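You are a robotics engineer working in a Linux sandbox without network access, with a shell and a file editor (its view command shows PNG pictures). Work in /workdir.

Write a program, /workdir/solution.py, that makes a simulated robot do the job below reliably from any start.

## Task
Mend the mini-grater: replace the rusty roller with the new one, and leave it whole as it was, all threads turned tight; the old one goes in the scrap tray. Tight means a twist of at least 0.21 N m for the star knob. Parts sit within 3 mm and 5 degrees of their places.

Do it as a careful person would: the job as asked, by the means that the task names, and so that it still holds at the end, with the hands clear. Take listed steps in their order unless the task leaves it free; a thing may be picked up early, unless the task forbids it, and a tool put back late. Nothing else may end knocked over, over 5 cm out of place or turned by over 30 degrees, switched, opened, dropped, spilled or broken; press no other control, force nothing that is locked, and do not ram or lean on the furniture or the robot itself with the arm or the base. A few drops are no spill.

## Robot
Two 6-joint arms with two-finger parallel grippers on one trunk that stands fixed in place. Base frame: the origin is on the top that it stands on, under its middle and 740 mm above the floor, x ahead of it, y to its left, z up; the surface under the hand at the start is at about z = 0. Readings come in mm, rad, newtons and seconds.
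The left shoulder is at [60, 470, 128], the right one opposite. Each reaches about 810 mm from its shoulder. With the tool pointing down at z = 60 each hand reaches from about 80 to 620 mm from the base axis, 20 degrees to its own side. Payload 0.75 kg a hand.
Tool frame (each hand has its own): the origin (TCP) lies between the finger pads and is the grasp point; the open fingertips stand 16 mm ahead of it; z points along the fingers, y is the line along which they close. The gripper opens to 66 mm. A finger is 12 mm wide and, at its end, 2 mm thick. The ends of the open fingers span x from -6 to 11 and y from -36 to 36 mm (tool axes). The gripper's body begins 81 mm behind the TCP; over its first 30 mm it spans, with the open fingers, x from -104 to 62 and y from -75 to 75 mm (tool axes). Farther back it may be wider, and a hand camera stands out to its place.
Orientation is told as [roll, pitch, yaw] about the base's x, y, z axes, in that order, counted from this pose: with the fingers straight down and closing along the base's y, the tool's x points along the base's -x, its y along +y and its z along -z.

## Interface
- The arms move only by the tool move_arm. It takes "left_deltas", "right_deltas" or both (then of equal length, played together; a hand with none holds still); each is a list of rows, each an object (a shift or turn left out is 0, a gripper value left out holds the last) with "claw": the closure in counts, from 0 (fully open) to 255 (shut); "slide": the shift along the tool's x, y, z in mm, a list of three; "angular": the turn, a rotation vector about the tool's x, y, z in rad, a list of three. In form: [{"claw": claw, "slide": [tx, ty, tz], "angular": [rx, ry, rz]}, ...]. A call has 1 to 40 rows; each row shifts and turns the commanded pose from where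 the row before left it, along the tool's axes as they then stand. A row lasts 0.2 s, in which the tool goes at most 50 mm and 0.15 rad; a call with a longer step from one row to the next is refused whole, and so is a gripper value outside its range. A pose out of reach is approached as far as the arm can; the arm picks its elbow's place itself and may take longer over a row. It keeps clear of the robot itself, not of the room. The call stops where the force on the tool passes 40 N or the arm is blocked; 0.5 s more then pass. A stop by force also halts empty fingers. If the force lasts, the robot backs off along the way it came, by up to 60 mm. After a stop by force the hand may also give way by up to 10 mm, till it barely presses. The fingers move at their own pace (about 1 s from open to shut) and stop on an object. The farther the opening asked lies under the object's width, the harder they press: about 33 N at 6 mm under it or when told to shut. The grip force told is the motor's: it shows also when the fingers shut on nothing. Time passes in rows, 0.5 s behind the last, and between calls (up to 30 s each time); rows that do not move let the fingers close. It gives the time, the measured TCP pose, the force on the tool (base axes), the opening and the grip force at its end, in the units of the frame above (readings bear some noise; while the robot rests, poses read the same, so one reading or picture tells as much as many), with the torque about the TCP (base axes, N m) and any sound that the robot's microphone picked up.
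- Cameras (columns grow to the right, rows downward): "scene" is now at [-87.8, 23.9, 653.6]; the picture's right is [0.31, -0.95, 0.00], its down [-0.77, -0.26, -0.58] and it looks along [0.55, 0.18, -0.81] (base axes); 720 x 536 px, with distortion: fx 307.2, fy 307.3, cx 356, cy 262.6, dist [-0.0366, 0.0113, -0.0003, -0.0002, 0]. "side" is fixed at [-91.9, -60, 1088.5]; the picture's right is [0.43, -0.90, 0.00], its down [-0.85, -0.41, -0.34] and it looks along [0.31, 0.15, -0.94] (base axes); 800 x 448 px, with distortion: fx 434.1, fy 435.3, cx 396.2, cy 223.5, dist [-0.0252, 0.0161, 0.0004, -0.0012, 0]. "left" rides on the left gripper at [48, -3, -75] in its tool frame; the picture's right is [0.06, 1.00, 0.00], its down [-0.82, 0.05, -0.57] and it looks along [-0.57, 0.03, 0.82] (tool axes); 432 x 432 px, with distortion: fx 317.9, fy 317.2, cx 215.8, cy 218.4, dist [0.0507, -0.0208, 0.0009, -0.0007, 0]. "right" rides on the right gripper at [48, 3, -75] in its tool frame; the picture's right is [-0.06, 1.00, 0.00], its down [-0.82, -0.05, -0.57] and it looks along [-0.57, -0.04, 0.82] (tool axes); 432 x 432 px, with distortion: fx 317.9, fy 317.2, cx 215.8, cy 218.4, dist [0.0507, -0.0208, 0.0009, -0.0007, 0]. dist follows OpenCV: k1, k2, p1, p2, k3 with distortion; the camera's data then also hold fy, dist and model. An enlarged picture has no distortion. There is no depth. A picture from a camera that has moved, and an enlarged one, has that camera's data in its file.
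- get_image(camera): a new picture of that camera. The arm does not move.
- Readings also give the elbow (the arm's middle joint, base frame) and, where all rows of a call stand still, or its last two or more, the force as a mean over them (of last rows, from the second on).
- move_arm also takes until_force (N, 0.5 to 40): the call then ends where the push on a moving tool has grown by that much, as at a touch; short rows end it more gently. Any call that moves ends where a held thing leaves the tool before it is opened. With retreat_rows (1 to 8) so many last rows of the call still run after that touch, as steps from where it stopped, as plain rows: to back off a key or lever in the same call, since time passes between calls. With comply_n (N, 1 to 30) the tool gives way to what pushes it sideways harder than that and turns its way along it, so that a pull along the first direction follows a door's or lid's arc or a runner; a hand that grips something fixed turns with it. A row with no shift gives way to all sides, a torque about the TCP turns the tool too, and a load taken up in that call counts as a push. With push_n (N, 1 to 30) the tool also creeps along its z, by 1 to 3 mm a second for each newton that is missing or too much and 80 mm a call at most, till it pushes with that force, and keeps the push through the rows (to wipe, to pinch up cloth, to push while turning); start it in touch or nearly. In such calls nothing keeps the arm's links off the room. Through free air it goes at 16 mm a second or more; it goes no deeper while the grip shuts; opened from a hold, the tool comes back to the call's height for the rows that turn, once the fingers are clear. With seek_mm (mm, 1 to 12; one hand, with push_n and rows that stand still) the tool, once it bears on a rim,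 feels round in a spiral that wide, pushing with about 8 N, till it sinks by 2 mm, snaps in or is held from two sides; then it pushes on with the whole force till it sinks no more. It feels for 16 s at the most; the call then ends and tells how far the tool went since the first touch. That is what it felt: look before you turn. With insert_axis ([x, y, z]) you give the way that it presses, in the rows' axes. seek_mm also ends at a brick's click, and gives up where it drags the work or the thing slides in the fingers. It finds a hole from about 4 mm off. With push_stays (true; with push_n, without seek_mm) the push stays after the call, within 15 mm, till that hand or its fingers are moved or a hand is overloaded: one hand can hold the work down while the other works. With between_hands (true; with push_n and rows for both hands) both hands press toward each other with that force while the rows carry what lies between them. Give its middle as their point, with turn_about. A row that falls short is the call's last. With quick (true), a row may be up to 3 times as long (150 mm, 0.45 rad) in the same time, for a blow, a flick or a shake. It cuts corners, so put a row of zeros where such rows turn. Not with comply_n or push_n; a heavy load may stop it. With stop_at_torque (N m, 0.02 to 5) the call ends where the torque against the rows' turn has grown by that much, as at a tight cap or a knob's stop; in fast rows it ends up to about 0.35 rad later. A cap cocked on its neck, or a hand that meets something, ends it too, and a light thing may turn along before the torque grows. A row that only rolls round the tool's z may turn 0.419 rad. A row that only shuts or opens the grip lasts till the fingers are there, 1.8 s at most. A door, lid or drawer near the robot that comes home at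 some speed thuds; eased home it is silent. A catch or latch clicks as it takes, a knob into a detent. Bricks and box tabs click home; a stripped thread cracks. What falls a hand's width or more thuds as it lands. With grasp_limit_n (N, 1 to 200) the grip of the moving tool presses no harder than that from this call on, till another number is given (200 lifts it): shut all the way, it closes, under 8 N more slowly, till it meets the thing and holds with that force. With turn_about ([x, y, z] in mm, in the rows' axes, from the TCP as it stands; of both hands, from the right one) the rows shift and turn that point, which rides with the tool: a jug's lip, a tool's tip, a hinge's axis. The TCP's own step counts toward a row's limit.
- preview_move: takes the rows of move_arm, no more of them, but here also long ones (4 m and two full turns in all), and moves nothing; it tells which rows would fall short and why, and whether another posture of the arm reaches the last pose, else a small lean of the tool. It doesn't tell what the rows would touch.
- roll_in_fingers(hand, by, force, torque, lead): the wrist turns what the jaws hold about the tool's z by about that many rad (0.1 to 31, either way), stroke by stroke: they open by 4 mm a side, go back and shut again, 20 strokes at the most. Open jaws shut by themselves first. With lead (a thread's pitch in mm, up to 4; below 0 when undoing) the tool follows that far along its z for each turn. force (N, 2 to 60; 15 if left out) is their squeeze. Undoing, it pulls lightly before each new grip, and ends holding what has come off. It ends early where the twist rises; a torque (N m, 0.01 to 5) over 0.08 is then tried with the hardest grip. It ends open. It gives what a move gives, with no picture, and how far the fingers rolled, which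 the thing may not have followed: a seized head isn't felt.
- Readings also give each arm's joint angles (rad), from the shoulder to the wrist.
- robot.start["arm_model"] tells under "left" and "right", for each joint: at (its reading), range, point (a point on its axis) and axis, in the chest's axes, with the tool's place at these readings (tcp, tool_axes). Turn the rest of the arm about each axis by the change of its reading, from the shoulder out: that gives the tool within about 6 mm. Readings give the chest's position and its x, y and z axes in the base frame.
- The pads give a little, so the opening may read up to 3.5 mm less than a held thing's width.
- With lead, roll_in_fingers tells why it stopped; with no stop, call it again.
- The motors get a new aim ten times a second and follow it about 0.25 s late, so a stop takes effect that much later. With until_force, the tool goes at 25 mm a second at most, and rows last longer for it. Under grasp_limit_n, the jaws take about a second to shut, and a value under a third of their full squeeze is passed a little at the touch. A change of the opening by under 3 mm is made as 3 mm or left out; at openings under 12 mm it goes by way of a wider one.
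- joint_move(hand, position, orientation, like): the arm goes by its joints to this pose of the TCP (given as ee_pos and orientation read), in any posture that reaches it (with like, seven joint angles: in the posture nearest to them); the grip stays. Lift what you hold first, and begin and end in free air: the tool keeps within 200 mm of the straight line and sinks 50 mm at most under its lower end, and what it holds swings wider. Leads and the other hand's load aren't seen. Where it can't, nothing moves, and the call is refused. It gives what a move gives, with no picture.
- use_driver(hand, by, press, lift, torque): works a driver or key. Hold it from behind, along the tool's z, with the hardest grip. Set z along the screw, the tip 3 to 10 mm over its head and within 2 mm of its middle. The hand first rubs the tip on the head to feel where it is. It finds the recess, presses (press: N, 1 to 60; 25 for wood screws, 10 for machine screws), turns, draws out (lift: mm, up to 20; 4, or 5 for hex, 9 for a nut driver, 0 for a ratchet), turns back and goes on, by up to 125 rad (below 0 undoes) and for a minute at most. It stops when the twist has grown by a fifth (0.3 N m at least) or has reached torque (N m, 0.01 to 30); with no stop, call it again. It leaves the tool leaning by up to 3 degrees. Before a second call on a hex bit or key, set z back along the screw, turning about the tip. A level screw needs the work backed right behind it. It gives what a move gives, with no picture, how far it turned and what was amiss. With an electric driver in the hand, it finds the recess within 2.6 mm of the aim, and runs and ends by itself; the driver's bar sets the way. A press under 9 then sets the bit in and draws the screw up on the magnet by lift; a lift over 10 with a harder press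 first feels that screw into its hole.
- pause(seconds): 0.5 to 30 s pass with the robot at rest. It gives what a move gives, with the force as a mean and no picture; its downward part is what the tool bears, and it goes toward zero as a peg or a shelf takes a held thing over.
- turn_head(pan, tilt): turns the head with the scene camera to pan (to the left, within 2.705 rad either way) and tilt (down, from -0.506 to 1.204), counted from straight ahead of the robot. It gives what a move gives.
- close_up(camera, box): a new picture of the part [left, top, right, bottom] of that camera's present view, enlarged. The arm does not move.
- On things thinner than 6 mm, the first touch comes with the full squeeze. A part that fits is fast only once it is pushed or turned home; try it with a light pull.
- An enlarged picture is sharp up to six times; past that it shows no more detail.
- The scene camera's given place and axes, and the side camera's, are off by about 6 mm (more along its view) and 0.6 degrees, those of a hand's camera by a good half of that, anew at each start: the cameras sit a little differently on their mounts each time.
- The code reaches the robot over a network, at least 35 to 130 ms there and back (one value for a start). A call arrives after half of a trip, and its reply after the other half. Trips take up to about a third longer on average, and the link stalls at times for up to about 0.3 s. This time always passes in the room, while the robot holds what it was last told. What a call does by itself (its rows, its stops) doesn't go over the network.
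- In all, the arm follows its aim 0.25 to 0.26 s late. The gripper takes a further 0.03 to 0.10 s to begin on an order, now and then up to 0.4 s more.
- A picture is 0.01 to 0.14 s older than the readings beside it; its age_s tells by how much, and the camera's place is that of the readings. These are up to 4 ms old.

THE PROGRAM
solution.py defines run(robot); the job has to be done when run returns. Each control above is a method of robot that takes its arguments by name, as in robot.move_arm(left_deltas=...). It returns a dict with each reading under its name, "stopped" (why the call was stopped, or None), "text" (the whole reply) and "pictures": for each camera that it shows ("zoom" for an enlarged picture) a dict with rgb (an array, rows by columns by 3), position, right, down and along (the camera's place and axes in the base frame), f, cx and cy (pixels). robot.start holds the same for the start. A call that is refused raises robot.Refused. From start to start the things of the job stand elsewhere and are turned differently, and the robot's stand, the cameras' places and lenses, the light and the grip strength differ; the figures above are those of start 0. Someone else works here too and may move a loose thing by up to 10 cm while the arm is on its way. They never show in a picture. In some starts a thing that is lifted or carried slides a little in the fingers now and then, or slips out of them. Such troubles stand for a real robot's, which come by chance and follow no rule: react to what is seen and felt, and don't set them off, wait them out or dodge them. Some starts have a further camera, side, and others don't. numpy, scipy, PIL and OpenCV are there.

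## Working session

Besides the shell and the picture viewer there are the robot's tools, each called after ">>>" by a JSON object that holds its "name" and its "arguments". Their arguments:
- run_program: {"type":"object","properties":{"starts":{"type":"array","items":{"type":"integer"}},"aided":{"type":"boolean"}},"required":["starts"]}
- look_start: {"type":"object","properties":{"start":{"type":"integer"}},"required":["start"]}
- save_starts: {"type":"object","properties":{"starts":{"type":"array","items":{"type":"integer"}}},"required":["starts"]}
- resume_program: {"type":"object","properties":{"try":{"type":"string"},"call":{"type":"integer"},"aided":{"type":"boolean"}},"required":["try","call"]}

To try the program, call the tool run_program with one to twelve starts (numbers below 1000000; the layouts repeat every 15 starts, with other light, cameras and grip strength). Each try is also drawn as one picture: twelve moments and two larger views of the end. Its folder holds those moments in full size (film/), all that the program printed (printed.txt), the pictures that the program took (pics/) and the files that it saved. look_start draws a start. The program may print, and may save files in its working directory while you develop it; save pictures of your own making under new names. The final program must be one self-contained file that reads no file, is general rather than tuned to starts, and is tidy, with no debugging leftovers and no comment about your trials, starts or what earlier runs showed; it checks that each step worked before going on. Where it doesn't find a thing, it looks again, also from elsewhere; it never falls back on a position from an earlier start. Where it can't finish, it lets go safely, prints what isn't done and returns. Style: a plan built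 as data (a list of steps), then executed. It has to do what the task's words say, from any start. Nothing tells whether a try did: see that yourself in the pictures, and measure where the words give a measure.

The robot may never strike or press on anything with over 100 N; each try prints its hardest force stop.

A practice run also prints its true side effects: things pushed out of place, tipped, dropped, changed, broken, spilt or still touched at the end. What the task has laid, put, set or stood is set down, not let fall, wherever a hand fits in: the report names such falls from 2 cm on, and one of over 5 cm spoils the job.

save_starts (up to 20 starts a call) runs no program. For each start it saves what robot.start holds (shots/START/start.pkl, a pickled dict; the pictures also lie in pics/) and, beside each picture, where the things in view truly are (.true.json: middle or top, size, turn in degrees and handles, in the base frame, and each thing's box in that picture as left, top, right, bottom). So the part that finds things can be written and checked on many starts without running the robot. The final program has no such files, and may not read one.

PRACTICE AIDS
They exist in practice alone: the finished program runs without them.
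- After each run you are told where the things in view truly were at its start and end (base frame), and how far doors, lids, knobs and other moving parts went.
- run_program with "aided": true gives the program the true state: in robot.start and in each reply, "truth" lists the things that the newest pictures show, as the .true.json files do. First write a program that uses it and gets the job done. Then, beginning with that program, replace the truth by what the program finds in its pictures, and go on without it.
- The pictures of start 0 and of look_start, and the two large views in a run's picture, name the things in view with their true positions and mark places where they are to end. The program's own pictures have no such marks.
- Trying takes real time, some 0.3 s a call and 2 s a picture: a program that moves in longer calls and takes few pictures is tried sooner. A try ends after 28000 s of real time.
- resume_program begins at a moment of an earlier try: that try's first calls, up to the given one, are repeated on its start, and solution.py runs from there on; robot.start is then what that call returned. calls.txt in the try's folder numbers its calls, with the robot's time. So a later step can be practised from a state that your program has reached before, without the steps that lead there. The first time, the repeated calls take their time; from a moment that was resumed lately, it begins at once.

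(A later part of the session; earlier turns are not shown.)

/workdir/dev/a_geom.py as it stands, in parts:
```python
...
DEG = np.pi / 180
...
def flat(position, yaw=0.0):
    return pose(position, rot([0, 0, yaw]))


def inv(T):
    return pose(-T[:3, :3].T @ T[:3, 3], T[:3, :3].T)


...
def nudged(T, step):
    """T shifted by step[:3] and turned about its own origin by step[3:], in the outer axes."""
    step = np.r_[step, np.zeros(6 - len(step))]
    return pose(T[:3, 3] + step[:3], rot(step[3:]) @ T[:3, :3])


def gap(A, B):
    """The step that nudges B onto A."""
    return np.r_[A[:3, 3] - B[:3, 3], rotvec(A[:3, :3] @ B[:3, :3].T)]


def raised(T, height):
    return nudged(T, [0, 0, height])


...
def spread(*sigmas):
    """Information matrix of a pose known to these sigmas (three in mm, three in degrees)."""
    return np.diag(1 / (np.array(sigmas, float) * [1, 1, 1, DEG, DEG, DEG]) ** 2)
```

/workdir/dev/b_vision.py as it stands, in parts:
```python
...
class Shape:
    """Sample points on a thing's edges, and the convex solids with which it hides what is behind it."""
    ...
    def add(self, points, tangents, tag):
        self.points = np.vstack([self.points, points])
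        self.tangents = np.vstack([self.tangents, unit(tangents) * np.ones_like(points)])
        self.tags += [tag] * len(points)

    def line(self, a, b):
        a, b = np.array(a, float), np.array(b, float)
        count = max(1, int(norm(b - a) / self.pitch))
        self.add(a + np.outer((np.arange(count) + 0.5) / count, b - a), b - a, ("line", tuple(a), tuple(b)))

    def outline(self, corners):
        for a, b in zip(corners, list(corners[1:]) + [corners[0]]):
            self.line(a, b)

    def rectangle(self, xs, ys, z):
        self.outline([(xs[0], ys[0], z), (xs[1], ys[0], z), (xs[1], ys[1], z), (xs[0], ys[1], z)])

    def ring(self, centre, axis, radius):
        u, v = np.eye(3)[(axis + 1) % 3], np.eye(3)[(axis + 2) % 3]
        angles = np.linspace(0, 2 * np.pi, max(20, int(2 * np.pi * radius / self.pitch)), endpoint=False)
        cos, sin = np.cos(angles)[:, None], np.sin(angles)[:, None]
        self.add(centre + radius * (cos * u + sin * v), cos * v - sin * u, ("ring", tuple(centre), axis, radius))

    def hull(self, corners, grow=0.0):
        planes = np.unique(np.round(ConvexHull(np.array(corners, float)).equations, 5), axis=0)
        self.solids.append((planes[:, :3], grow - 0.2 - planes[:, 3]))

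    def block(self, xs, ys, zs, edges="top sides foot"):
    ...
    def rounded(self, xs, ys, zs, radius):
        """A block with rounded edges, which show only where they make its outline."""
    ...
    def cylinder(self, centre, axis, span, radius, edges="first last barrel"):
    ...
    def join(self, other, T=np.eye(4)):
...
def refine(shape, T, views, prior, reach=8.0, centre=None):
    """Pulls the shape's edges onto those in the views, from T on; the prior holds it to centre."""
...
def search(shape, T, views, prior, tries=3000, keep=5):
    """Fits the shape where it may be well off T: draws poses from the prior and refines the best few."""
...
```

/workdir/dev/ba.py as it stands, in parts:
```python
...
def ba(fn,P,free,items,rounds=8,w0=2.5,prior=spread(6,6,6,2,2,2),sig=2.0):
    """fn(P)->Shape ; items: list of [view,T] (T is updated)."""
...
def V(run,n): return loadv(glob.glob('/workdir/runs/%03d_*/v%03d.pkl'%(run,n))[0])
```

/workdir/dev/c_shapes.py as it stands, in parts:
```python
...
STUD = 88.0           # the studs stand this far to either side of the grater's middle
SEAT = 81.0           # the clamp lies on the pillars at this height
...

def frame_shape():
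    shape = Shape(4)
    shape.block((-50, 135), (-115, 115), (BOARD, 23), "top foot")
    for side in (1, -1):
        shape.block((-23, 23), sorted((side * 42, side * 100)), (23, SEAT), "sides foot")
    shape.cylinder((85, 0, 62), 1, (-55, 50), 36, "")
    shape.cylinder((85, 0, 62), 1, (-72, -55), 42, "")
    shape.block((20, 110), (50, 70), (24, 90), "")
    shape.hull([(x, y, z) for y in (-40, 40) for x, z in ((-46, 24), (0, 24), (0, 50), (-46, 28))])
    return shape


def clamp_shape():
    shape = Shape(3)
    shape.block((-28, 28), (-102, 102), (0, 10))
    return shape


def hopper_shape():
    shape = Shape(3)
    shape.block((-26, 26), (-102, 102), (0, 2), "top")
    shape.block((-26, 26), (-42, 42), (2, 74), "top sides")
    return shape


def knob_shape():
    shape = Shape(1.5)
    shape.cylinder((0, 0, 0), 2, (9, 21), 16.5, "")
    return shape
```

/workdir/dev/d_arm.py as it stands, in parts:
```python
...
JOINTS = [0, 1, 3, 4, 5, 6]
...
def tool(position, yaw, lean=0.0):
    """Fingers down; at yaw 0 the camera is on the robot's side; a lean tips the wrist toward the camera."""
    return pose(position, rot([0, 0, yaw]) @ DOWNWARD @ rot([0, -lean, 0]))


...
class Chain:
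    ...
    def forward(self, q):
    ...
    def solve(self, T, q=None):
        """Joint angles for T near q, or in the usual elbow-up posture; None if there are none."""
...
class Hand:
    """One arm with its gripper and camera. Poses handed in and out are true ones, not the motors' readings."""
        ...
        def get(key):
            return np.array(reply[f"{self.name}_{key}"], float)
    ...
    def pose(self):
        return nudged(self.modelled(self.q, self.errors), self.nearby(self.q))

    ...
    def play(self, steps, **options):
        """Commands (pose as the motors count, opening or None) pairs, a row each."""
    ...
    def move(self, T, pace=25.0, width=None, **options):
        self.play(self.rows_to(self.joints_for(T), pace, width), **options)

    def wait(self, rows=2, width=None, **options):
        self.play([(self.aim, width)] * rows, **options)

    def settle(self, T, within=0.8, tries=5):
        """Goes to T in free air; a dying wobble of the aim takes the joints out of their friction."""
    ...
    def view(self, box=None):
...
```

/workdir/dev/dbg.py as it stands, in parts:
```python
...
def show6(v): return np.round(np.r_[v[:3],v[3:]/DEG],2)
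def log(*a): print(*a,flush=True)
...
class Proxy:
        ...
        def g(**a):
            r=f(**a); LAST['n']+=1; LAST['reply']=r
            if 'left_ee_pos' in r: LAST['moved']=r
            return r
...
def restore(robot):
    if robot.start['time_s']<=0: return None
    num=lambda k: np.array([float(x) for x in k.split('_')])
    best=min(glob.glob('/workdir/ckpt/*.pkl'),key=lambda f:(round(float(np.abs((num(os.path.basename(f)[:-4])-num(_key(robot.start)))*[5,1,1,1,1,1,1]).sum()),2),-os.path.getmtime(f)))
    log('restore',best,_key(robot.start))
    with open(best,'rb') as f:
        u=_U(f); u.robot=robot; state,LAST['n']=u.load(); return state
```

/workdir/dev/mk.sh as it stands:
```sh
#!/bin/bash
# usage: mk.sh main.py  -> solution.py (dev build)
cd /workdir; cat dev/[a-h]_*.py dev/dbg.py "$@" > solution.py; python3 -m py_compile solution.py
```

View /workdir/pics/m.png

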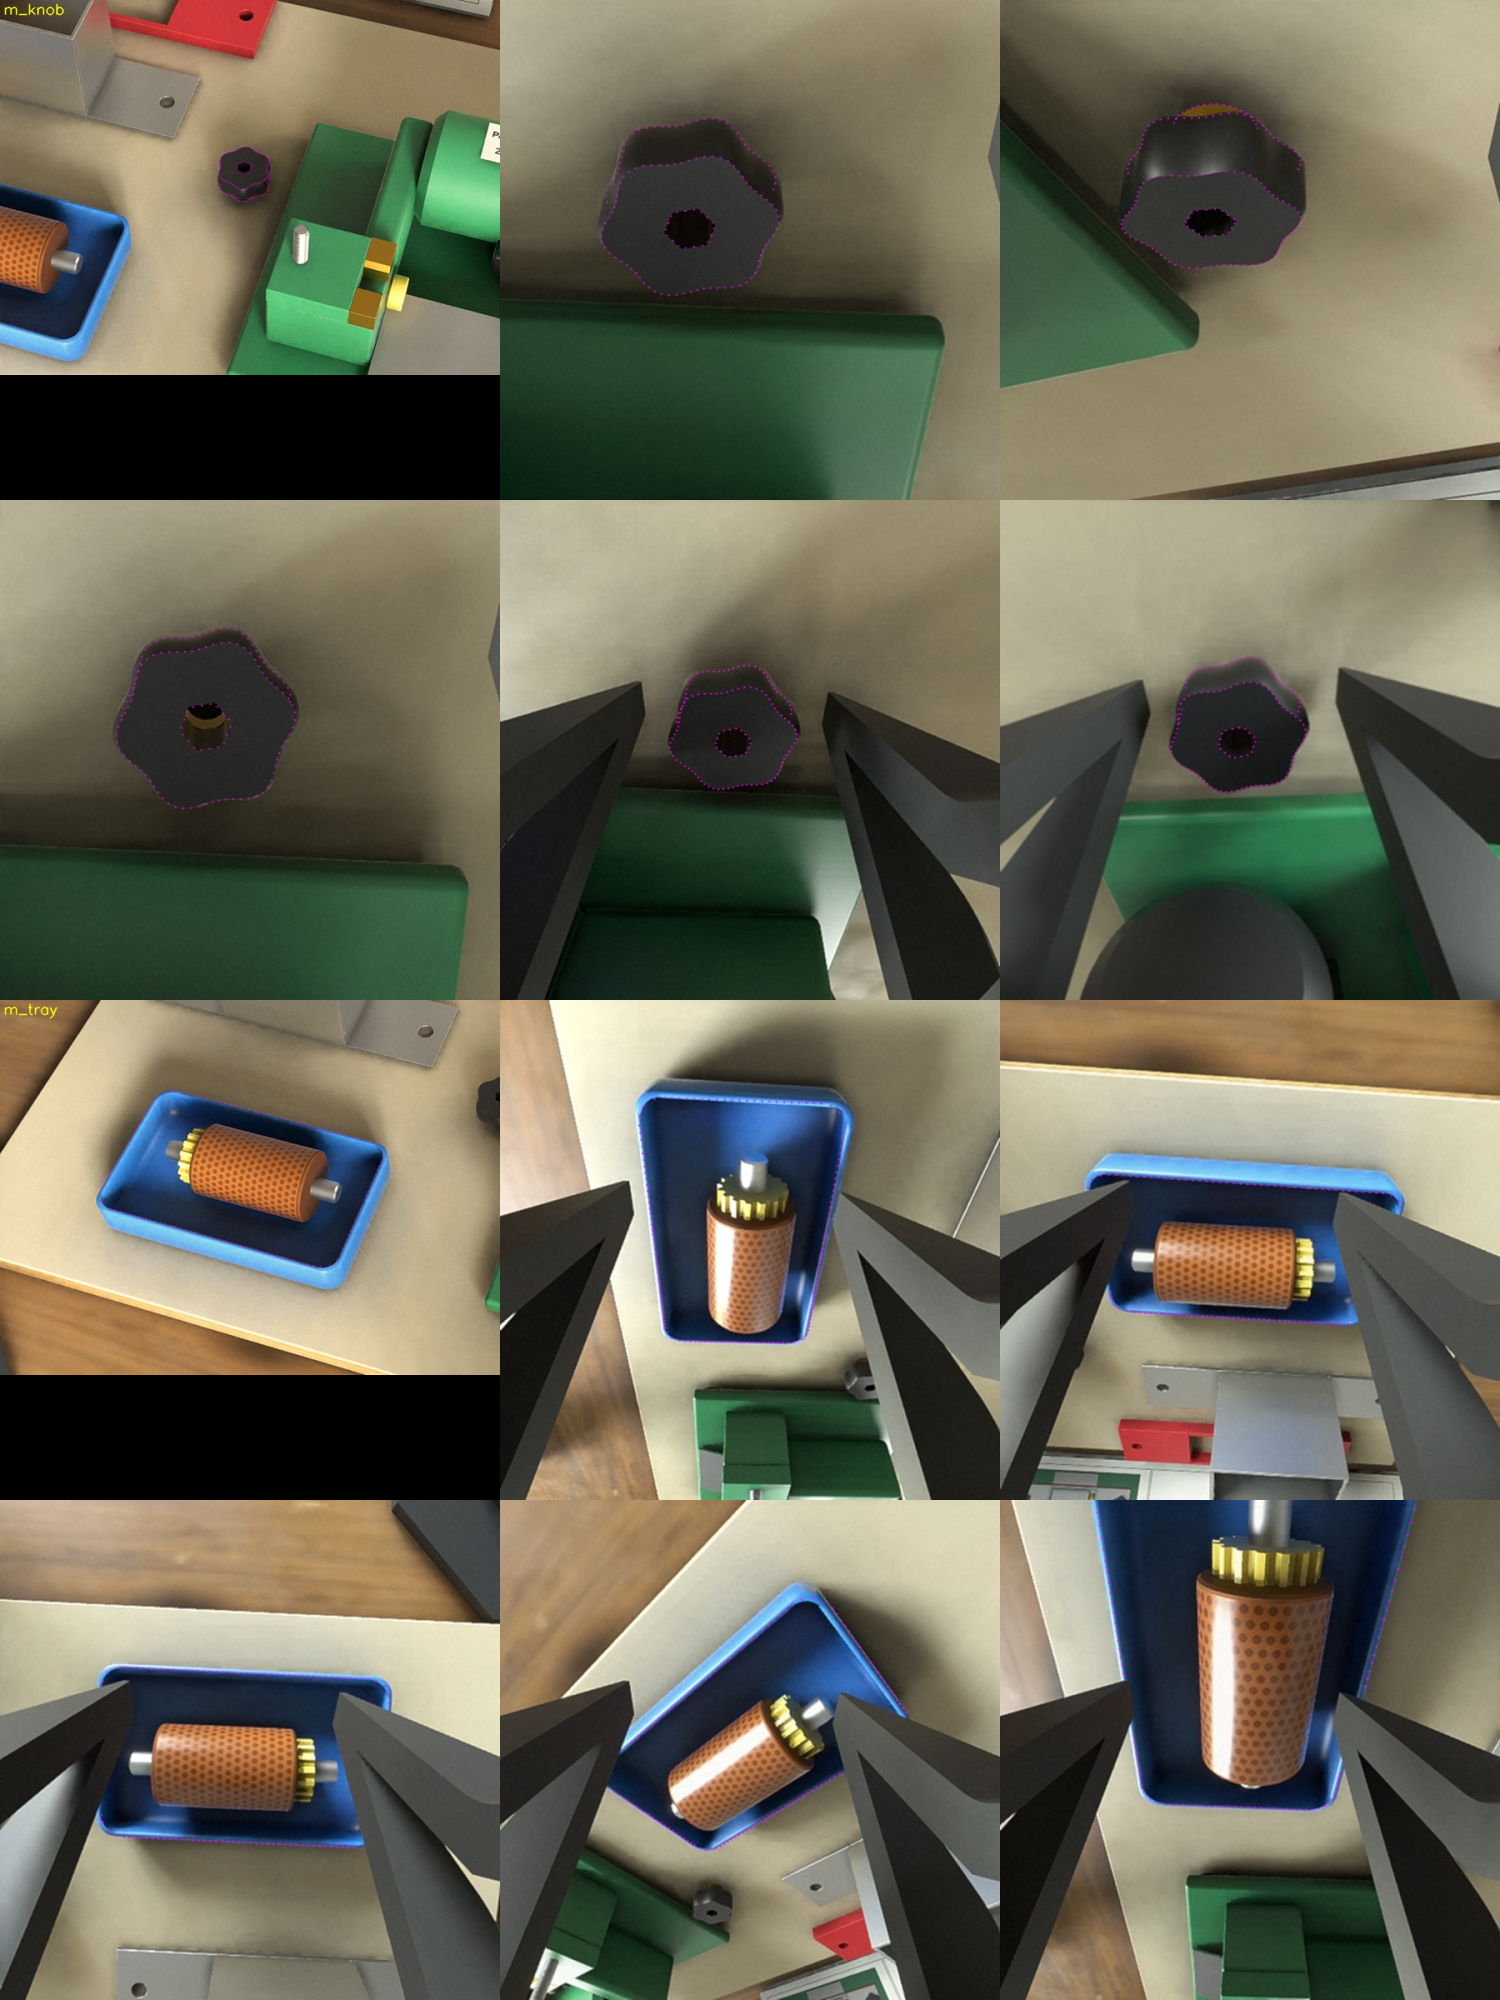

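```bash
cd /workdir; python3 - <<'EOF'
s=open('dev/c_shapes.py').read()
s=s[:s.index('def frame_shape')]+'''def frame_shape():
    shape = Shape(3)
    shape.rounded((-50.1, 134.6), (-115, 115), (17.5, 25.6), 2.5)
    for side in (1, -1):
        shape.rounded((-23.7, 23.7), sorted((side * 41.3, side * 99.9)), (21, 71.5), 2)
        shape.block((-23.7, 23.7), sorted((side * 55.1, side * 99.9)), (68.5, SEAT), "top sides")
        shape.cylinder((0, side * STUD, 0), 2, (SEAT, 107), 4.15, "barrel")
        for way in (1, -1):
            cheek = [(way * x, z) for x, z in ((23.7, 68.5), (23.7, SEAT), (8.9, SEAT), (6.3, 77.4), (6.3, 68.5))]
            shape.hull([(x, side * y, z) for x, z in cheek for y in (41.3, 55.1)])
            shape.outline([(x, side * 41.3, z) for x, z in cheek])
            for x, z in cheek[:4]:
                shape.line((x, side * 41.3, z), (x, side * 55.1, z))
    chute = [(-47.8, -40.2, 29.9), (16.8, -40.2, 45.2), (16.8, 40.2, 45.2), (-47.8, 40.2, 29.9)]
    shape.outline(chute)
    shape.hull(chute + [(x, y, z - 1) for x, y, z in chute])
    motor = (94.5, 0, 60.6)
    shape.cylinder(motor, 1, (-64.2, 34.2), 34)
    shape.cylinder(motor, 1, (-82, -70), 34.6)
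    shape.cylinder(motor, 1, (-88, 40), 28, "")
    shape.rectangle((81.6, 108.2), (-40.2, 10.3), 95.1)
    shape.rounded((15, 119), (40.7, 59.4), (20, 72.7), 4)
    shape.cylinder((12.5, 0, 51.4), 1, (31.3, 41), 9.7, "first barrel")
    return shape


def clamp_shape():
    shape = Shape(2.5)
    for side in (1, -1):
        shape.block((-28, 28), sorted((side * 40, side * 102)), (0.5, 10), "")
        shape.block(sorted((side * 23.5, side * 28)), (-41, 41), (0.5, 10), "")
        shape.ring((0, side * STUD, 10), 2, 4.35)
        for x in (-28, 28):
            shape.line((x, side * 102, 0.5), (x, side * 102, 10))
    for z in (0.5, 10):
        shape.rectangle((-28, 28), (-102, 102), z)
        shape.rectangle((-23.5, 23.5), (-40, 40), z)
    return shape


def hopper_shape():
    shape = Shape(2.5)
    for side in (1, -1):
        shape.block((-26, 26), sorted((side * 42, side * 102)), (0, 2), "")
        shape.block(sorted((side * 23.3, side * 26)), (-42.3, 42.3), (0, 75), "")
        shape.block((-26, 26), sorted((side * 39.8, side * 42.3)), (0, 75), "")
        shape.ring((0, side * STUD, 2), 2, 4.5)
        shape.line((-26, side * 102, 2), (26, side * 102, 2))
        for x in (-26, 26):
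            shape.line((x, side * 42.3, 2), (x, side * 102, 2))
            shape.line((x, side * 42.3, 2), (x, side * 42.3, 75))
    shape.rectangle((-26, 26), (-42.3, 42.3), 75)
    for z in (0, 75):
        shape.rectangle((-23.3, 23.3), (-39.8, 39.8), z)
    return shape


def knob_shape():
    def star(angles, z, inset=0.0):
        radius = 15.3 + 1.05 * np.cos(6 * angles) - inset
        return np.column_stack([radius * np.cos(angles), radius * np.sin(angles), np.full(len(angles), z)])

    shape = Shape(1.2)
    angles = np.arange(72) * 5 * DEG
    for z in (8.4, 21):
        shape.add(star(angles, z), star(angles + 0.01, z) - star(angles - 0.01, z), "star")
    shape.outline([(4.75 * np.cos(a), 4.75 * np.sin(a), 21) for a in angles[::12]])
    shape.cylinder((0, 0, 0), 2, (8.4, 21), 14.2, "")
    shape.cylinder((0, 0, 0), 2, (0, 8.4), 8.1, "first")
    for lobe in angles[:36:12]:
        shape.hull(np.vstack([star(lobe + np.array([-8, 8, 172, 188]) * DEG, z, 0.2) for z in (8.4, 21)]))
    return shape


def roller_shape():
    shape = Shape(2)
    shape.cylinder((0, 0, 0), 1, (-36.7, 28.1), 20.8)
    shape.cylinder((0, 0, 0), 1, (28.1, 38.3), 15.7, "last")
    shape.cylinder((0, 0, 0), 1, (-52, 52), 5.7)
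    return shape


def tray_shape():
    shape = Shape(3)
    corners = [(34, 63.5), (-34, 63.5), (-34, -63.5), (34, -63.5)]
    shape.outline([(x + 10 * np.cos(a), y + 10 * np.sin(a), 25) for k, (x, y) in enumerate(corners) for a in (k + np.arange(4) / 3) * np.pi / 2])
    return shape
'''
open('dev/c_shapes.py','w').write(s)
EOF
cat > dev/t9.py <<'EOF'
exec(open('/workdir/dev/ba.py').read())
G=flat([265,20,0]); FR,CL,HO,RO,KN=frame_shape(),clamp_shape(),hopper_shape(),roller_shape(),knob_shape()
def rel(r,n,part,P,base,prior=spread(2,2,2,.6,.6,.6)):
    v=V(r,n); s0=list(v.screens)
    if 'h' not in v.d: prior=spread(6,6,6,1,1,1)
    a=search(Shape().join(base).join(part,P),G,[v],prior).T
    v.screens=s0+[(part,a@P)]; f=refine(base,a,[v],prior,4)
    v.screens=s0+[(base,f.T)]; p=refine(part,a@P,[v],prior,4)
    sd=lambda I: show6(np.sqrt(np.diag(np.linalg.inv(I))))
    print(r,n,v.d.get('h','scene'),'%.2f %d %.2f %d'%(f.score,f.count,p.score,p.count),show6(gap(inv(f.T)@p.T,P)),sd(f.information),sd(p.information))
B=Shape().join(FR).join(RO,flat([0,0,74]))
print('clamp')
for r,n in [(16,41),(16,42),(16,47),(16,48),(16,53),(18,1),(18,2),(18,3),(18,4)]: rel(r,n,CL,flat([0,0,81]),B)
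print('roller')
for r,n in [(18,10),(18,11),(18,16),(18,17),(18,22),(18,23),(18,24)]: rel(r,n,RO,flat([0,0,74]),FR)
print('hopper'); B.join(CL,flat([0,0,81]))
for r,n in [(16,29),(16,30),(16,32),(16,33),(16,34),(16,35)]: rel(r,n,HO,flat([0,0,91]),B)
EOF
export OMP_NUM_THREADS=1; time python3 dev/t9.py
```

```text
clamp
16 41 scene 0.85 712 0.96 479 [ 0.17 -0.01  0.13  0.38  0.72  0.17] [0.3  0.09 0.41 0.09 0.14 0.06] [0.34 0.08 0.52 0.35 0.2  0.21]
16 42 left 0.85 505 0.93 331 [-0.36 -0.41 -0.63  0.48  0.18  0.15] [0.18 0.33 0.33 0.2  0.19 0.11] [0.08 0.25 0.45 0.28 0.49 0.1 ]
16 47 left 0.86 382 0.89 322 [-0.5  -0.9  -1.22  0.17  0.41  0.18] [0.15 0.32 0.28 0.19 0.15 0.1 ] [0.06 0.17 0.26 0.19 0.43 0.08]
16 48 right 0.72 418 0.87 333 [-0.69 -0.67  1.65 -0.92  0.74  0.09] [0.19 0.31 0.3  0.19 0.19 0.12] [0.08 0.23 0.46 0.28 0.49 0.11]
16 53 right 0.75 298 0.86 328 [-1.03 -1.21  1.12 -0.18  0.92 -0.05] [0.15 0.27 0.26 0.16 0.15 0.12] [0.06 0.15 0.28 0.2  0.43 0.09]
18 1 left 0.78 365 0.95 314 [-0.5  -1.06 -1.06  0.14  0.35  0.21] [0.14 0.31 0.26 0.19 0.14 0.1 ] [0.05 0.14 0.22 0.18 0.41 0.08]
18 2 left 0.78 336 0.95 312 [-0.49 -1.09 -1.31  0.16  0.23  0.18] [0.13 0.32 0.24 0.19 0.12 0.09] [0.05 0.12 0.17 0.15 0.38 0.07]
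18 3 left 0.79 242 0.98 305 [-0.48 -1.14 -1.77  0.21 -0.68  0.19] [0.19 0.24 0.19 0.14 0.15 0.08] [0.04 0.09 0.11 0.11 0.33 0.06]
18 4 left 0.79 205 0.95 292 [-0.48 -1.01 -1.74  0.17 -0.81  0.28] [0.21 0.23 0.18 0.13 0.17 0.09] [0.04 0.09 0.12 0.11 0.33 0.06]
roller
18 10 scene 0.92 863 0.82 184 [-7.29 -0.08 13.4   0.62  0.05  0.27] [0.28 0.09 0.37 0.08 0.11 0.06] [0.47 0.12 0.75 0.43 1.   0.29]
18 11 left 0.90 533 0.82 211 [ 0.57  1.72  3.41 -0.33  0.16 -0.2 ] [0.18 0.28 0.33 0.19 0.17 0.09] [0.1  0.2  0.52 0.34 0.6  0.17]
18 16 left 0.90 412 0.82 203 [ 0.58  1.35  2.17 -0.59  0.13 -0.31] [0.15 0.27 0.3  0.16 0.14 0.07] [0.07 0.15 0.32 0.27 0.6  0.14]
18 17 right 0.86 440 0.73 226 [ 0.47 -1.03  4.45  0.04  0.23  0.27] [0.19 0.27 0.31 0.18 0.18 0.1 ] [0.09 0.17 0.47 0.36 0.6  0.18]
18 22 right 0.83 300 0.76 218 [ 0.43 -1.22  3.84 -0.25  0.18  0.12] [0.15 0.22 0.25 0.15 0.14 0.08] [0.07 0.1  0.28 0.24 0.6  0.14]
18 23 left 0.85 229 0.77 178 [ 0.52  1.49  1.59 -0.24  0.07 -0.2 ] [0.09 0.16 0.14 0.1  0.09 0.06] [0.04 0.09 0.13 0.16 0.6  0.1 ]
18 24 left 0.82 210 0.72 178 [-0.07  1.55  1.7  -0.22 -0.05 -0.15] [0.09 0.16 0.14 0.11 0.09 0.06] [0.05 0.09 0.13 0.17 0.6  0.1 ]
hopper
16 29 left 0.90 572 0.96 341 [ 0.44  0.99 -0.44  0.55 -0.35  0.04] [0.21 0.39 0.39 0.18 0.17 0.1 ] [0.28 0.4  0.26 0.19 0.23 0.2 ]
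16 30 left 0.93 524 0.96 263 [ 0.36  0.82 -0.89  0.64 -0.4   0.26] [0.16 0.27 0.28 0.13 0.13 0.08] [0.25 0.28 0.26 0.26 0.19 0.19]
16 32 left 0.77 501 0.87 281 [-0.18  0.43  1.03 -0.02  0.22 -0.19] [0.33 0.41 0.45 0.28 0.25 0.12] [0.14 0.25 0.21 0.18 0.12 0.13]
16 33 left 0.73 325 0.83 307 [ 0.7  -0.09  0.05 -0.13 -0.46 -0.11] [0.31 0.41 0.31 0.27 0.23 0.11] [0.13 0.15 0.1  0.12 0.12 0.09]
16 34 left 0.75 305 0.83 306 [ 0.73  0.06 -0.03  0.02 -0.47  0.05] [0.28 0.41 0.3  0.27 0.21 0.11] [0.13 0.16 0.1  0.12 0.11 0.09]
16 35 scene 0.84 773 0.78 419 [-0.43  0.03  1.37  0.07 -0.32  0.01] [0.3  0.09 0.41 0.1  0.09 0.06] [0.29 0.08 0.43 0.08 0.11 0.08]
real	0m15.134s
user	0m14.569s
sys	0m0.550s
```

```bash
cd /workdir; python3 - <<'EOF'
s=open('dev/c_shapes.py').read()
s=s.replace('''(-36.7, 28.1), 20.8)''','''(-37.4, 28.65), 21.25)''').replace('''(28.1, 38.3), 15.7''','''(28.65, 39), 16''').replace('''(-52, 52), 5.7)''','''(-53, 53), 5.8)''')
open('dev/c_shapes.py','w').write(s)
EOF
cat > dev/x3.py <<'EOF'
def run(robot):
    robot=Proxy(robot)
    H={n:Hand(robot,n) for n in ('left','right')}
    for h in H.values(): h.move(tool([300,h.side*330,280],-h.side*30*DEG))
    h=H['right']; raw=lambda: np.array(LAST['reply']['right_joint angles'])[JOINTS]
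    np.set_printoptions(linewidth=250)
    T=tool([300,-40,120],90*DEG); h.move(raised(T,30)); h.move(T); h.wait(5)
    for j,step,n in ((5,30,8),(0,1.5,16),(0,-1.5,16),(3,1.5,14),(3,-1.5,14),(4,1.5,14),(4,-1.5,14),(2,1.5,14),(2,-1.5,20),(5,-1.5,14)):
        out=[]; q0=h.q.copy(); r0=raw(); p0=h.read.copy()
        for i in range(n):
            qa=h.chain.solve(h.aim,h.q); qa[j]+=step*1e-3
            h.play([(h.chain.forward(qa)[0],None)])
            out.append(np.r_[(qa-h.q)[j]*1e3,(h.q-q0)[j]*1e3,(raw()-r0)*1e3,gap(h.read,p0)[:3]*10])
        o=np.round(np.array(out).T,0).astype(int)
        log('joint',j,step)
        for nm,row in zip(['lead','ik','r0','r1','r2','r3','r4','r5','x','y','z'],o):
            if np.abs(row).max()>1: log(nm,*row)
EOF
dev/mk.sh dev/x3.py
```

```text
(no output)
```

>>> {"name": "run_program", "arguments": {"starts": [1], "aided": true}}

```text
start 1: the program ran to its end; ended at 120 s after 149 calls; force stops 0; side effects: none; picture: runs/020_start1/film.png
truly, at the start (base frame, mm): new roller middle [180.0, -172.0, 33.0], turned 163.0 degrees; red bearing clamp middle [265.0, 120.0, 86.0], turned -90.0 degrees; steel hopper middle [265.0, 120.0, 128.0], turned -90.0 degrees; star knob middle [265.0, 208.0, 104.0], turned -90.0 degrees; star knob middle [265.0, 32.0, 104.0], turned -90.0 degrees; rusty roller middle [266.0, 120.0, 74.0], turned -90.0 degrees; scrap tray top [245.0, 390.0, 16.0], turned -90.0 degrees; scrap tray middle [245.0, 390.0, 25.0], turned -90.0 degrees; grater leaflet middle [629.0, 409.0, 133.0], turned -88.0 degrees; green grater frame middle [307.0, 120.0, 60.0], turned -90.0 degrees; beige work board middle [335.0, 120.0, 6.0], turned -90.0 degrees
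truly, at the end (base frame, mm): new roller middle [180.0, -172.0, 33.0], turned 163.0 degrees; red bearing clamp middle [265.0, 120.0, 86.0], turned -90.0 degrees; steel hopper middle [265.0, 120.0, 128.0], turned -90.0 degrees; star knob middle [265.0, 208.0, 104.0], turned -90.0 degrees; star knob middle [265.0, 32.0, 104.0], turned -90.0 degrees; rusty roller middle [266.0, 120.0, 74.0], turned -90.0 degrees; scrap tray top [245.0, 390.0, 16.0], turned -90.0 degrees; roller rest middle [265.0, -130.0, 29.0], turned -90.0 degrees; green grater frame middle [307.0, 120.0, 60.0], turned -90.0 degrees; beige work board middle [335.0, 120.0, 6.0], turned -90.0 degrees; scrap tray middle [245.0, 390.0, 25.0], turned -90.0 degrees; grater leaflet middle [629.0, 409.0, 133.0], turned -88.0 degrees
-3 -3 -3 -3
r1 0 0 0 0 0 0 0 0 0 0 0 0 0 2
r2 0 0 0 0 -2 -2 -2 -2 -2 -2 -2 -2 -2 -4
r3 0 7 7 7 7 7 7 7 14 14 14 14 14 21
r4 0 0 0 0 0 0 1 1 1 1 1 1 1 3
r5 0 -4 -4 -4 -4 -4 -4 -4 -4 -4 -4 -4 -4 -4
x 2 4 4 5 5 4 4 3 -6 -6 -6 -6 -6 -19
y -1 -1 -1 -2 -2 -3 -3 -3 4 4 3 4 4 10
z 0 0 0 0 0 -1 -1 -1 -2 -2 -2 -2 -2 1
joint 3 -1.5
lead 11 10 9 7 6 4 3 15 14 13 11 10 8 7
ik 0 -1 -1 -1 -1 -1 -1 -15 -15 -15 -15 -15 -15 -15
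r0 0 0 -2 -2 -2 -2 -2 -2 -2 -2 -2 -2 -2 -2
r2 0 0 0 0 0 0 0 0 0 0 0 0 2 2
r3 2 0 0 0 0 0 0 -14 -14 -14 -14 -14 -14 -14
r5 0 0 0 0 0 0 0 2 2 2 2 2 2 2
x 0 3 3 4 4 4 6 27 27 27 26 26 27 27
y 0 -1 -1 -1 -1 -2 0 -17 -17 -17 -17 -18 -18 -18
z 0 1 1 0 -1 -1 -1 -3 -3 -4 -5 -5 -6 -6
joint 4 1.5
lead -3 -2 0 2 2 4 4 -1 1 2 1 3 -1 0
ik 0 0 0 -1 0 0 2 7 8 7 10 10 16 16
r2 0 0 0 0 0 0 0 0 0 0 0 2 2 2
r3 0 0 0 0 0 0 -7 -5 -5 -5 -5 -5 -3 -3
r4 0 0 0 0 0 0 4 9 9 9 9 9 16 16
x 2 3 3 2 2 2 11 4 4 4 3 2 -8 -8
y -2 -2 -2 -3 -1 -2 -17 -23 -23 -23 -24 -26 -37 -37
z 0 -1 -1 -2 -4 -5 -6 -4 -3 -4 -5 -6 -8 -8
joint 4 -1.5
lead -2 -3 -4 -10 -1 -5 -6 -7 -9 -5 -7 -8 -10 -9
ik 0 0 0 4 -6 -4 -4 -5 -5 -10 -9 -9 -9 -12
r2 0 0 0 -2 0 0 0 0 0 0 0 2 0 0
r4 0 2 2 2 -4 -4 -5 -5 -5 -9 -11 -11 -11 -12
x 0 0 0 0 6 5 5 5 5 8 9 9 9 13
y 0 -1 -1 -2 7 7 6 6 6 14 15 15 16 22
z 1 1 1 2 0 -1 -2 -3 -3 -1 -1 -2 -1 -3
joint 2 1.5
lead -1 1 2 3 2 2 1 2 0 1 2 -1 -3 -3
ik 1 0 1 1 4 6 8 8 12 13 13 17 21 23
r2 0 0 0 0 3 3 9 9 12 12 12 16 21 21
r3 0 0 -2 -2 -2 -2 -2 -2 -2 -2 -4 -4 -4 -4
r4 -2 -4 -4 -4 -4 -6 -7 -7 -7 -7 -7 -7 -9 -7
x 2 5 5 5 0 -1 -2 -3 -6 -6 -6 -10 -15 -17
y 3 7 6 6 0 -1 -8 -8 -15 -17 -18 -25 -35 -39
z 0 -1 -1 -2 -9 -11 -24 -25 -33 -34 -35 -44 -59 -60
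joint 2 -1.5
lead -4 -5 -3 -5 -6 -7 -10 -11 -10 -9 -11 -10 -10 -7 -8 -8 -8 -9 -9 -9
ik -1 -1 -4 -4 -5 -5 -4 -5 -7 -9 -9 -11 -13 -18 -18 -19 -21 -21 -23 -25
r2 0 0 -2 -4 -4 -4 -5 -5 -5 -9 -9 -11 -12 -16 -18 -18 -18 -21 -21 -23
r3 4 4 4 4 4 4 4 4 4 4 4 4 4 4 4 4 4 4 4 4
r4 1 1 3 3 1 1 1 1 1 1 1 1 1 3 3 3 3 3 3 3
x -6 -6 -4 -3 -1 0 0 1 2 5 7 7 8 14 15 16 17 21 22 23
y 4 4 5 7 9 10 11 12 14 19 21 25 27 36 37 38 40 45 47 48
z -2 -2 7 11 11 11 13 14 16 22 25 30 32 45 46 48 50 58 60 62
joint 5 -1.5
lead -4 -5 -4 -4 -5 -7 -10 -7 -9 -10 -12 -7 -8 -5
ik 0 -1 -3 -5 -5 -5 -3 -8 -7 -7 -7 -14 -14 -18
r2 0 0 -2 -2 -2 -2 -2 -2 -3 -3 -3 -3 -3 -3
r3 0 0 0 0 0 0 0 0 0 0 0 0 0 -2
r4 0 0 0 -2 -2 -2 -2 -2 -2 -2 -2 -5 -5 0
r5 0 0 -4 -4 -4 -4 -4 -9 -9 -9 -9 -14 -14 -19
x 1 3 3 4 4 5 5 6 4 5 5 8 7 4
y 2 2 3 4 5 6 6 7 10 11 12 18 18 9
z 1 4 5 6 7 7 8 9 9 10 11 9 8 11
```

```bash
cd /workdir; head -42 runs/020_start1/printed.txt
```

```text
joint 5 30
lead 2 6 5 3 8 7 -2 1
ik 28 53 85 117 142 172 211 239
r0 0 2 2 2 2 2 2 2
r1 0 2 2 2 2 2 4 5
r2 0 0 1 1 3 3 3 3
r3 -4 -2 -2 0 1 1 -2 -2
r4 -2 -4 -4 -4 -4 -4 0 -2
r5 28 54 88 117 142 173 212 239
x 1 -3 -5 -7 -9 -11 -11 -9
y -2 4 3 3 3 3 -4 -1
z -2 -11 -14 -16 -19 -20 -28 -29
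joint 0 1.5
lead 2 2 2 2 3 3 4 4 4 3 1 1 1 1 1 2
ik 0 1 2 4 5 6 6 8 10 12 16 17 19 20 21 23
r0 0 2 4 5 5 7 7 9 11 12 16 18 19 21 21 23
r1 0 0 0 0 0 0 0 0 0 0 0 0 2 2 2 2
r2 0 0 0 0 2 0 0 0 0 0 0 0 0 2 2 2
r3 0 0 0 0 0 0 0 0 2 2 0 0 0 0 0 0
r4 0 -2 -3 -3 -2 -2 -2 -2 0 0 0 -2 -2 -3 -3 -3
r5 0 2 4 6 2 2 2 2 2 2 2 2 2 2 4 6
x -1 -6 -10 -17 -22 -30 -31 -37 -46 -55 -69 -72 -79 -87 -92 -98
y 0 3 7 10 11 14 15 20 24 28 37 40 44 47 49 51
z -2 -5 -6 -7 -8 -7 -7 -7 -9 -9 -9 -11 -12 -15 -17 -19
joint 0 -1.5
lead 0 -2 -3 -2 -4 -4 -4 -5 -6 -6 -6 -6 -6 -7 -7 -7
ik 0 0 0 -2 -2 -3 -5 -5 -6 -8 -9 -11 -12 -13 -14 -16
r0 0 0 0 -2 -2 -4 -4 -5 -5 -7 -9 -11 -11 -12 -14 -16
r1 0 0 0 0 0 0 0 0 0 0 0 0 0 2 2 2
r2 2 2 2 2 2 2 2 2 2 2 2 2 0 0 0 0
r3 0 0 0 0 0 0 0 -2 -2 -2 -2 -2 -2 -2 -2 -2
r4 0 0 0 0 0 0 -2 -2 0 0 0 0 0 0 0 0
r5 0 0 0 -2 -2 -4 -4 -2 -2 -2 -2 -2 -2 0 0 0
x -1 -1 -1 8 8 12 19 24 29 34 38 46 51 58 65 72
y 0 0 0 -5 -5 -7 -11 -13 -14 -17 -20 -27 -30 -30 -33 -38
z -1 -2 -3 -2 -3 -5 -5 -5 -6 -7 -7 -7 -7 -6 -7 -7
joint 3 1.5
lead 16 9 11 13 14 16 17 18 14 14 15 17 18 12
ik 0 8 8 8 8 8 8 9 14 16 16 16 16 23
r0 0 -3 -3 -3 -3 -3 -3 -3 -3 -3 -3 -3 -3 -3
r1 0 0 0 0 0 0 0 0 0 0 0 0 0 2
r2 0 0 0 0 -2 -2 -2 -2 -2 -2 -2 -2 -2 -4
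```

```bash
cd /workdir; cat > dev/x6.py <<'EOF'
def run(robot):
    robot=Proxy(robot); s=restore(robot); G,H=s['G'],s['H']; h=H['left']
    CL=clamp_shape(); FR=Shape().join(frame_shape()).join(roller_shape(),flat([0,0,74]))
    T=G@tool([-0.17,0,96.2],-90*DEG)
    h.move(G@tool([0,100,170],-90*DEG)); h.move(raised(T,45))
    grip=inv(T)@G@flat([0,0,81])
    for off in [(0,0,0),(0,0,0),(1,0,0),(-1,0,0),(0,1,0),(0,-1,0),(0,0,.6),(0,0,-.6),(2,0,0),(-2,0,0),(0,2,0),(0,-2,0),(0,0,1.2),(0,0,-1.2)]:
        A=nudged(T,[off[0],off[1],0,0,0,off[2]*DEG])
        h.move(raised(A,45)); m=h.settle(raised(A,31),0.6,6)
        v=h.view(); s0=v.screens; pr=spread(1.5,1.5,1.5,.6,.6,.6)
        v.screens=s0+[(CL,h.pose@grip)]; f=refine(FR,G,[v],pr,5); v.screens=s0; c=refine(CL,h.pose@grip,[v],pr,5)
        log(off,'hover',show6(gap(h.pose,T)),'seen',show6(gap(inv(f.T)@c.T,flat([0,0,81]))),'inhand',show6(gap(c.T,h.pose@grip)))
        out=[]
        for i in range(16):
            h.play([(raised(h.aim,-2 if h.pose[2,3]>117 else -5),None)]); g=show6(gap(h.pose,T)); out.append('%.1f,%.1f,%.1f,%.1f|%d'%(g[0],g[1],g[5],g[2],h.force[2]))
            if h.force[2]>17 or g[2]<14: break
        log('   ',' '.join(out))
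        h.play([(raised(h.aim,k*5),None) for k in range(1,11)])
EOF
dev/mk.sh dev/x6.py
```

```text
(no output)
```

>>> {"name": "resume_program", "arguments": {"try": "018_start0", "call": 470, "aided": true}}

```text
start 0: the program ran to its end; ended at 1237 s after 275 calls; force stops 1, the hardest at 40 N; side effects: parut clamp is still touched; picture: runs/021_start0/film.png
truly, at the start (base frame, mm): new roller middle [204.0, -208.0, 33.0], turned -163.0 degrees; red bearing clamp middle [265.0, 20.0, 86.0], turned -90.0 degrees; steel hopper middle [265.0, 20.0, 128.0], turned -90.0 degrees; star knob middle [265.0, 108.0, 104.0], turned -90.0 degrees; star knob middle [265.0, -68.0, 104.0], turned -90.0 degrees; rusty roller middle [266.0, 20.0, 74.0], turned -90.0 degrees; scrap tray top [245.0, 290.0, 16.0], turned -90.0 degrees; green grater frame middle [307.0, 20.0, 60.0], turned -90.0 degrees; roller rest middle [265.0, -230.0, 29.0], turned -90.0 degrees; beige work board middle [335.0, 20.0, 6.0], turned -90.0 degrees; scrap tray middle [245.0, 290.0, 25.0], turned -90.0 degrees
truly, at the end (base frame, mm): new roller middle [203.0, -208.0, 33.0], turned -162.0 degrees; red bearing clamp middle [261.0, 20.0, 111.0], turned -91.0 degrees; steel hopper middle [394.0, 321.0, 50.0], turned -90.0 degrees; star knob middle [346.0, 165.0, 23.0], turned -17.0 degrees; star knob middle [347.0, -127.0, 23.0], turned -20.0 degrees; rusty roller middle [263.0, 23.0, 74.0], turned -92.0 degrees; scrap tray top [245.0, 290.0, 16.0], turned -90.0 degrees; green grater frame middle [305.0, 22.0, 60.0], turned -92.0 degrees; beige work board middle [335.0, 20.0, 6.0], turned -90.0 degrees; roller rest middle [266.0, -230.0, 29.0],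 turned -90.0 degrees; scrap tray middle [245.0, 290.0, 25.0], turned -90.0 degrees; grater leaflet middle [635.0, 260.0, 133.0], turned -90.0 degrees
,0.2,-0.2,12.9|6
(2, 0, 0) hover [ 1.61 -0.19 30.67 -0.18  0.04  0.42] seen [ 0.58 -0.43 31.86 -4.98  0.34  0.85] inhand [-0.49  0.26  1.82 -4.93  0.23  0.2 ]
    1.5,-0.3,0.3,30.3|4 1.5,-0.2,0.3,29.5|4 1.4,-0.2,0.3,27.9|3 1.3,-0.2,0.3,26.0|-1 1.3,-0.1,0.3,26.0|2 1.4,-0.2,0.4,25.9|4 1.5,-0.5,0.5,25.2|5 1.8,0.0,0.6,23.2|5 1.9,-0.1,0.6,22.5|6 2.0,-0.1,0.5,19.6|4 1.8,-0.2,0.5,16.2|7 1.9,0.0,0.5,15.0|13 1.8,0.3,0.5,13.3|16
(-2, 0, 0) hover [-2.    0.14 28.55  0.17  0.1  -0.38] seen [-3.16  0.01 29.02 -4.14  0.17 -0.2 ] inhand [-0.32  0.34  1.19 -4.35  0.29 -0.23]
    -2.1,0.1,-0.4,28.6|1 -2.0,-0.2,-0.2,28.4|2 -1.9,-0.6,-0.1,28.1|4 -1.7,-0.5,-0.1,25.5|4 -1.6,-0.3,-0.1,23.6|4 -1.7,-0.1,-0.1,21.8|4 -1.6,-0.5,-0.1,21.6|4 -1.8,-0.5,-0.1,20.2|3 -1.6,-0.5,-0.0,18.0|7 -1.0,0.1,0.4,13.9|7
(0, 2, 0) hover [-0.29  2.34 31.34  0.05  0.04  0.02] seen [-1.38  2.44 31.95 -1.78  0.18 -0.06] inhand [-0.29  0.42  1.24 -1.85  0.23 -0.31]
    -0.3,2.2,0.0,31.5|-3 0.0,1.6,0.0,31.7|0 0.6,0.6,-0.1,30.7|3 0.4,0.7,-0.1,29.2|4 0.3,0.7,-0.1,27.6|4 0.1,0.8,-0.1,25.3|4 0.2,0.8,0.0,23.6|4 -0.2,0.7,0.0,21.4|4 -0.4,0.6,0.0,20.1|4 -0.2,0.6,0.0,17.6|4 -0.1,0.6,0.0,14.4|5 -0.1,0.3,0.0,11.1|4
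(0, -2, 0) hover [ 0.4  -1.6  31.67 -0.06  0.04  0.01] seen [-0.45 -1.63 32.04  0.11  0.12  0.19] inhand [-0.17  0.09  1.2   0.11  0.19 -0.09]
    0.6,-2.4,0.0,31.7|3 0.5,-2.3,0.0,30.6|3 0.5,-2.0,0.0,29.1|5 0.5,-1.9,0.0,27.0|2 0.4,-2.1,0.0,26.8|5 0.1,-1.9,0.0,26.3|8 0.2,-1.5,0.0,25.9|13 0.2,-1.5,0.0,23.6|4 0.5,-1.4,0.0,22.6|6 0.6,-1.4,0.0,21.2|7 0.3,-1.4,0.0,17.7|5 0.5,-1.3,0.0,15.1|7 0.8,-1.2,0.1,11.0|7
(0, 0, 1.2) hover [ 0.01  0.22 28.95  0.21  0.24  0.99] seen [-1.17  0.48 29.27 -0.09  0.38  1.21] inhand [-0.61  0.69  0.8  -0.32  0.21 -0.03]
    -0.1,0.4,1.0,29.1|0 0.2,-0.4,1.0,28.3|4 0.2,-0.3,0.9,26.8|3 0.1,0.0,0.8,24.6|4 0.1,0.1,0.8,23.6|3 0.1,-0.2,0.8,22.9|4 -0.2,-0.2,0.8,20.6|3 -0.1,0.0,0.8,16.7|3 -0.0,-0.7,0.8,14.6|5 0.1,-0.7,0.8,10.8|4
(0, 0, -1.2) hover [ 0.    0.23 29.76 -0.05 -0.1  -1.3 ] seen [-0.72  0.4  30.21 -0.59  0.12 -1.07] inhand [-0.29  0.36  0.93 -0.61  0.27 -0.05]
    0.1,0.1,-1.3,29.8|1 0.4,-0.5,-1.3,29.4|3 0.4,-0.4,-1.3,28.1|4 0.5,-0.3,-1.3,27.4|4 0.8,-0.4,-1.1,25.5|5 0.7,-0.3,-1.1,24.0|5 0.6,-0.3,-1.1,22.7|6 0.8,-0.2,-1.1,21.2|6 0.7,-0.3,-1.1,19.5|6 1.0,-0.4,-1.1,17.5|7 0.9,-0.7,-1.1,14.3|13 0.9,-1.1,-1.1,14.1|18
   stop: stopped in row 10 (left hand): the force on the tool passed its limit at 40 N (the readings are from after the stop); the commanded pose is now the measured one
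```

```bash
cd /workdir; head -17 runs/021_start0/printed.txt
```

```text
restore /workdir/ckpt/743.0_265.9_291.4_220.2_296.6_-337.4_280.5.pkl 743.0_265.7_291.4_220.1_296.6_-337.3_280.6
(0, 0, 0) hover [ 0.3  -0.08 29.96 -0.   -0.02  0.01] seen [-0.67 -0.18 29.77 -0.14 -0.    0.53] inhand [-0.4   0.46  0.29 -0.17  0.1   0.21]
    0.4,-0.5,0.0,30.0|3 0.3,-0.3,0.0,28.3|3 0.5,-0.9,0.0,28.1|3 0.4,-0.6,0.0,26.5|4 0.2,-0.5,0.0,24.4|4 0.1,0.0,0.0,22.1|2 0.6,-0.4,-0.0,21.3|5 -0.0,-0.4,-0.0,19.4|3 0.5,-0.6,0.0,16.6|4 0.4,-0.6,0.0,12.8|5
(0, 0, 0) hover [-1.01 -1.38 33.27 -0.23 -0.08  0.01] seen [-2.08 -2.1  33.2  -0.31 -0.09  0.63] inhand [-0.45 -0.02  0.59 -0.22  0.03  0.25]
    -0.9,-1.5,0.0,33.4|0 -0.8,-2.5,0.0,32.4|4 -0.9,-2.7,0.0,30.3|4 -0.9,-2.2,0.0,28.9|4 -0.9,-2.4,0.0,27.6|6 -1.0,-2.2,0.0,27.0|10 -1.0,-2.2,-0.1,27.0|13 -1.0,-2.1,-0.1,26.9|14 -1.0,-2.2,0.0,26.9|16 -0.9,-2.3,0.0,26.9|17
(1, 0, 0) hover [ 1.92  1.91 32.25  0.23 -0.07 -0.04] seen [ 1.04  1.71 32.2   0.9  -0.06  0.49] inhand [-0.32  0.54  0.46  0.55  0.03  0.28]
    2.0,1.3,0.0,32.5|0 2.3,0.2,0.0,31.3|3 2.7,-0.6,-0.1,31.3|3 2.3,-0.2,-0.1,29.3|4 2.3,-0.2,0.0,28.4|3 2.5,-0.5,0.0,27.7|4 2.5,-0.4,0.0,27.0|11 2.5,-0.4,0.0,27.0|11 2.5,-0.4,0.0,27.0|14 2.5,-0.4,0.0,27.0|15 2.5,-0.4,0.0,27.0|16 2.5,-0.4,0.0,27.0|16 2.6,-0.7,0.0,26.9|19
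(-1, 0, 0) hover [-2.7   0.44 31.24  0.22  0.05  0.02] seen [-3.78  0.28 31.17  0.61 -0.12  0.59] inhand [-0.26  0.48  0.58  0.36  0.05  0.19]
    -2.4,-0.2,0.1,31.4|1 -1.8,-1.1,0.1,31.1|4 -1.7,-1.2,0.1,29.9|4 -1.9,-1.1,0.1,28.2|3 -1.7,-1.5,0.1,28.0|3 -1.5,-1.2,0.2,26.5|11 -1.5,-1.1,0.2,26.5|11 -1.5,-1.1,0.2,26.4|12 -1.4,-0.9,0.2,25.1|5 -1.1,-0.9,-0.1,23.3|4 -1.1,-0.7,-0.1,21.1|5 -1.2,-0.8,-0.1,19.6|5 -1.0,-0.6,-0.1,16.2|5 -1.1,-0.6,-0.1,12.2|4
(0, 1, 0) hover [ 0.2   0.83 31.86 -0.17 -0.09 -0.33] seen [-0.77  0.83 31.39  3.02 -0.08  0.16] inhand [-0.35  0.55 -0.04  3.12  0.1   0.2 ]
    0.2,0.9,-0.3,31.9|0 0.6,0.4,-0.3,31.4|3 0.7,0.4,-0.3,29.9|3 0.4,0.5,-0.3,28.2|3 0.6,0.0,-0.3,28.1|2 0.5,0.0,-0.3,26.1|4 0.8,0.2,-0.3,24.4|4 0.6,0.5,-0.3,22.5|3 0.6,0.8,-0.3,20.9|3 0.8,0.3,-0.2,20.5|4 0.8,0.2,-0.2,16.6|4 0.9,-0.6,-0.2,15.0|5 0.8,-0.6,-0.1,10.3|6
(0, -1, 0) hover [-0.   -1.39 31.77  0.05  0.05  0.19] seen [-0.96 -1.41 31.13  5.2   0.14  0.66] inhand [-0.35  0.3  -0.21  5.    0.14  0.17]
    -0.0,-1.5,0.2,30.9|4 0.4,-1.4,0.3,29.9|4 0.3,-1.3,0.2,28.5|4 0.3,-1.0,0.2,26.7|4 0.4,-1.1,0.2,24.9|5 0.4,-1.1,0.2,24.7|4 0.6,-1.0,0.2,23.1|6 0.5,-0.8,0.2,21.5|7 0.4,-0.7,0.2,19.1|4 0.6,-0.8,0.2,15.9|4 0.6,-0.7,0.2,12.5|5
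(0, 0, 0.6) hover [ 1.4  -0.29 30.87 -0.06 -0.07  0.3 ] seen [ 0.74 -0.59 30.52  2.39  0.02  0.73] inhand [-0.11  0.33  0.24  2.34  0.15  0.16]
    1.6,-0.7,0.3,29.7|5 1.7,-1.1,0.3,28.8|5 1.7,-1.3,0.3,28.1|6 1.8,-1.0,0.4,26.6|8 1.7,-0.9,0.4,26.5|6 1.6,-0.7,0.4,24.3|6 1.6,-0.8,0.4,22.3|4 1.6,-0.4,0.4,20.3|5 1.7,-0.3,0.5,18.8|8 1.5,0.1,0.5,15.7|10 1.7,0.4,0.5,13.8|17
(0, 0, -0.6) hover [-0.1   0.23 31.77 -0.23  0.02 -0.73] seen [-0.66  0.84 30.31 -1.93  0.41  1.04] inhand [-0.02  1.12 -0.65 -1.71  0.51  1.48]
    0.0,0.1,-0.6,31.9|3 0.1,0.1,-0.5,30.7|3 -0.0,0.2,-0.5,29.3|5 0.2,0.2,-0.4,28.9|4 0.2,0.2,-0.3,28.4|5 0.3,0.0,-0.3,26.0|5 0.3,0.1,-0.2,24.4|5 0.7,0.2,-0.2,22.9|5 0.7,0.3,-0.2,21.8|5 0.4,0.4,-0.2,20.3|4 0.4,0.0,-0.2,16.1|6 0.4,0.2,-0.2,12.9|6
```

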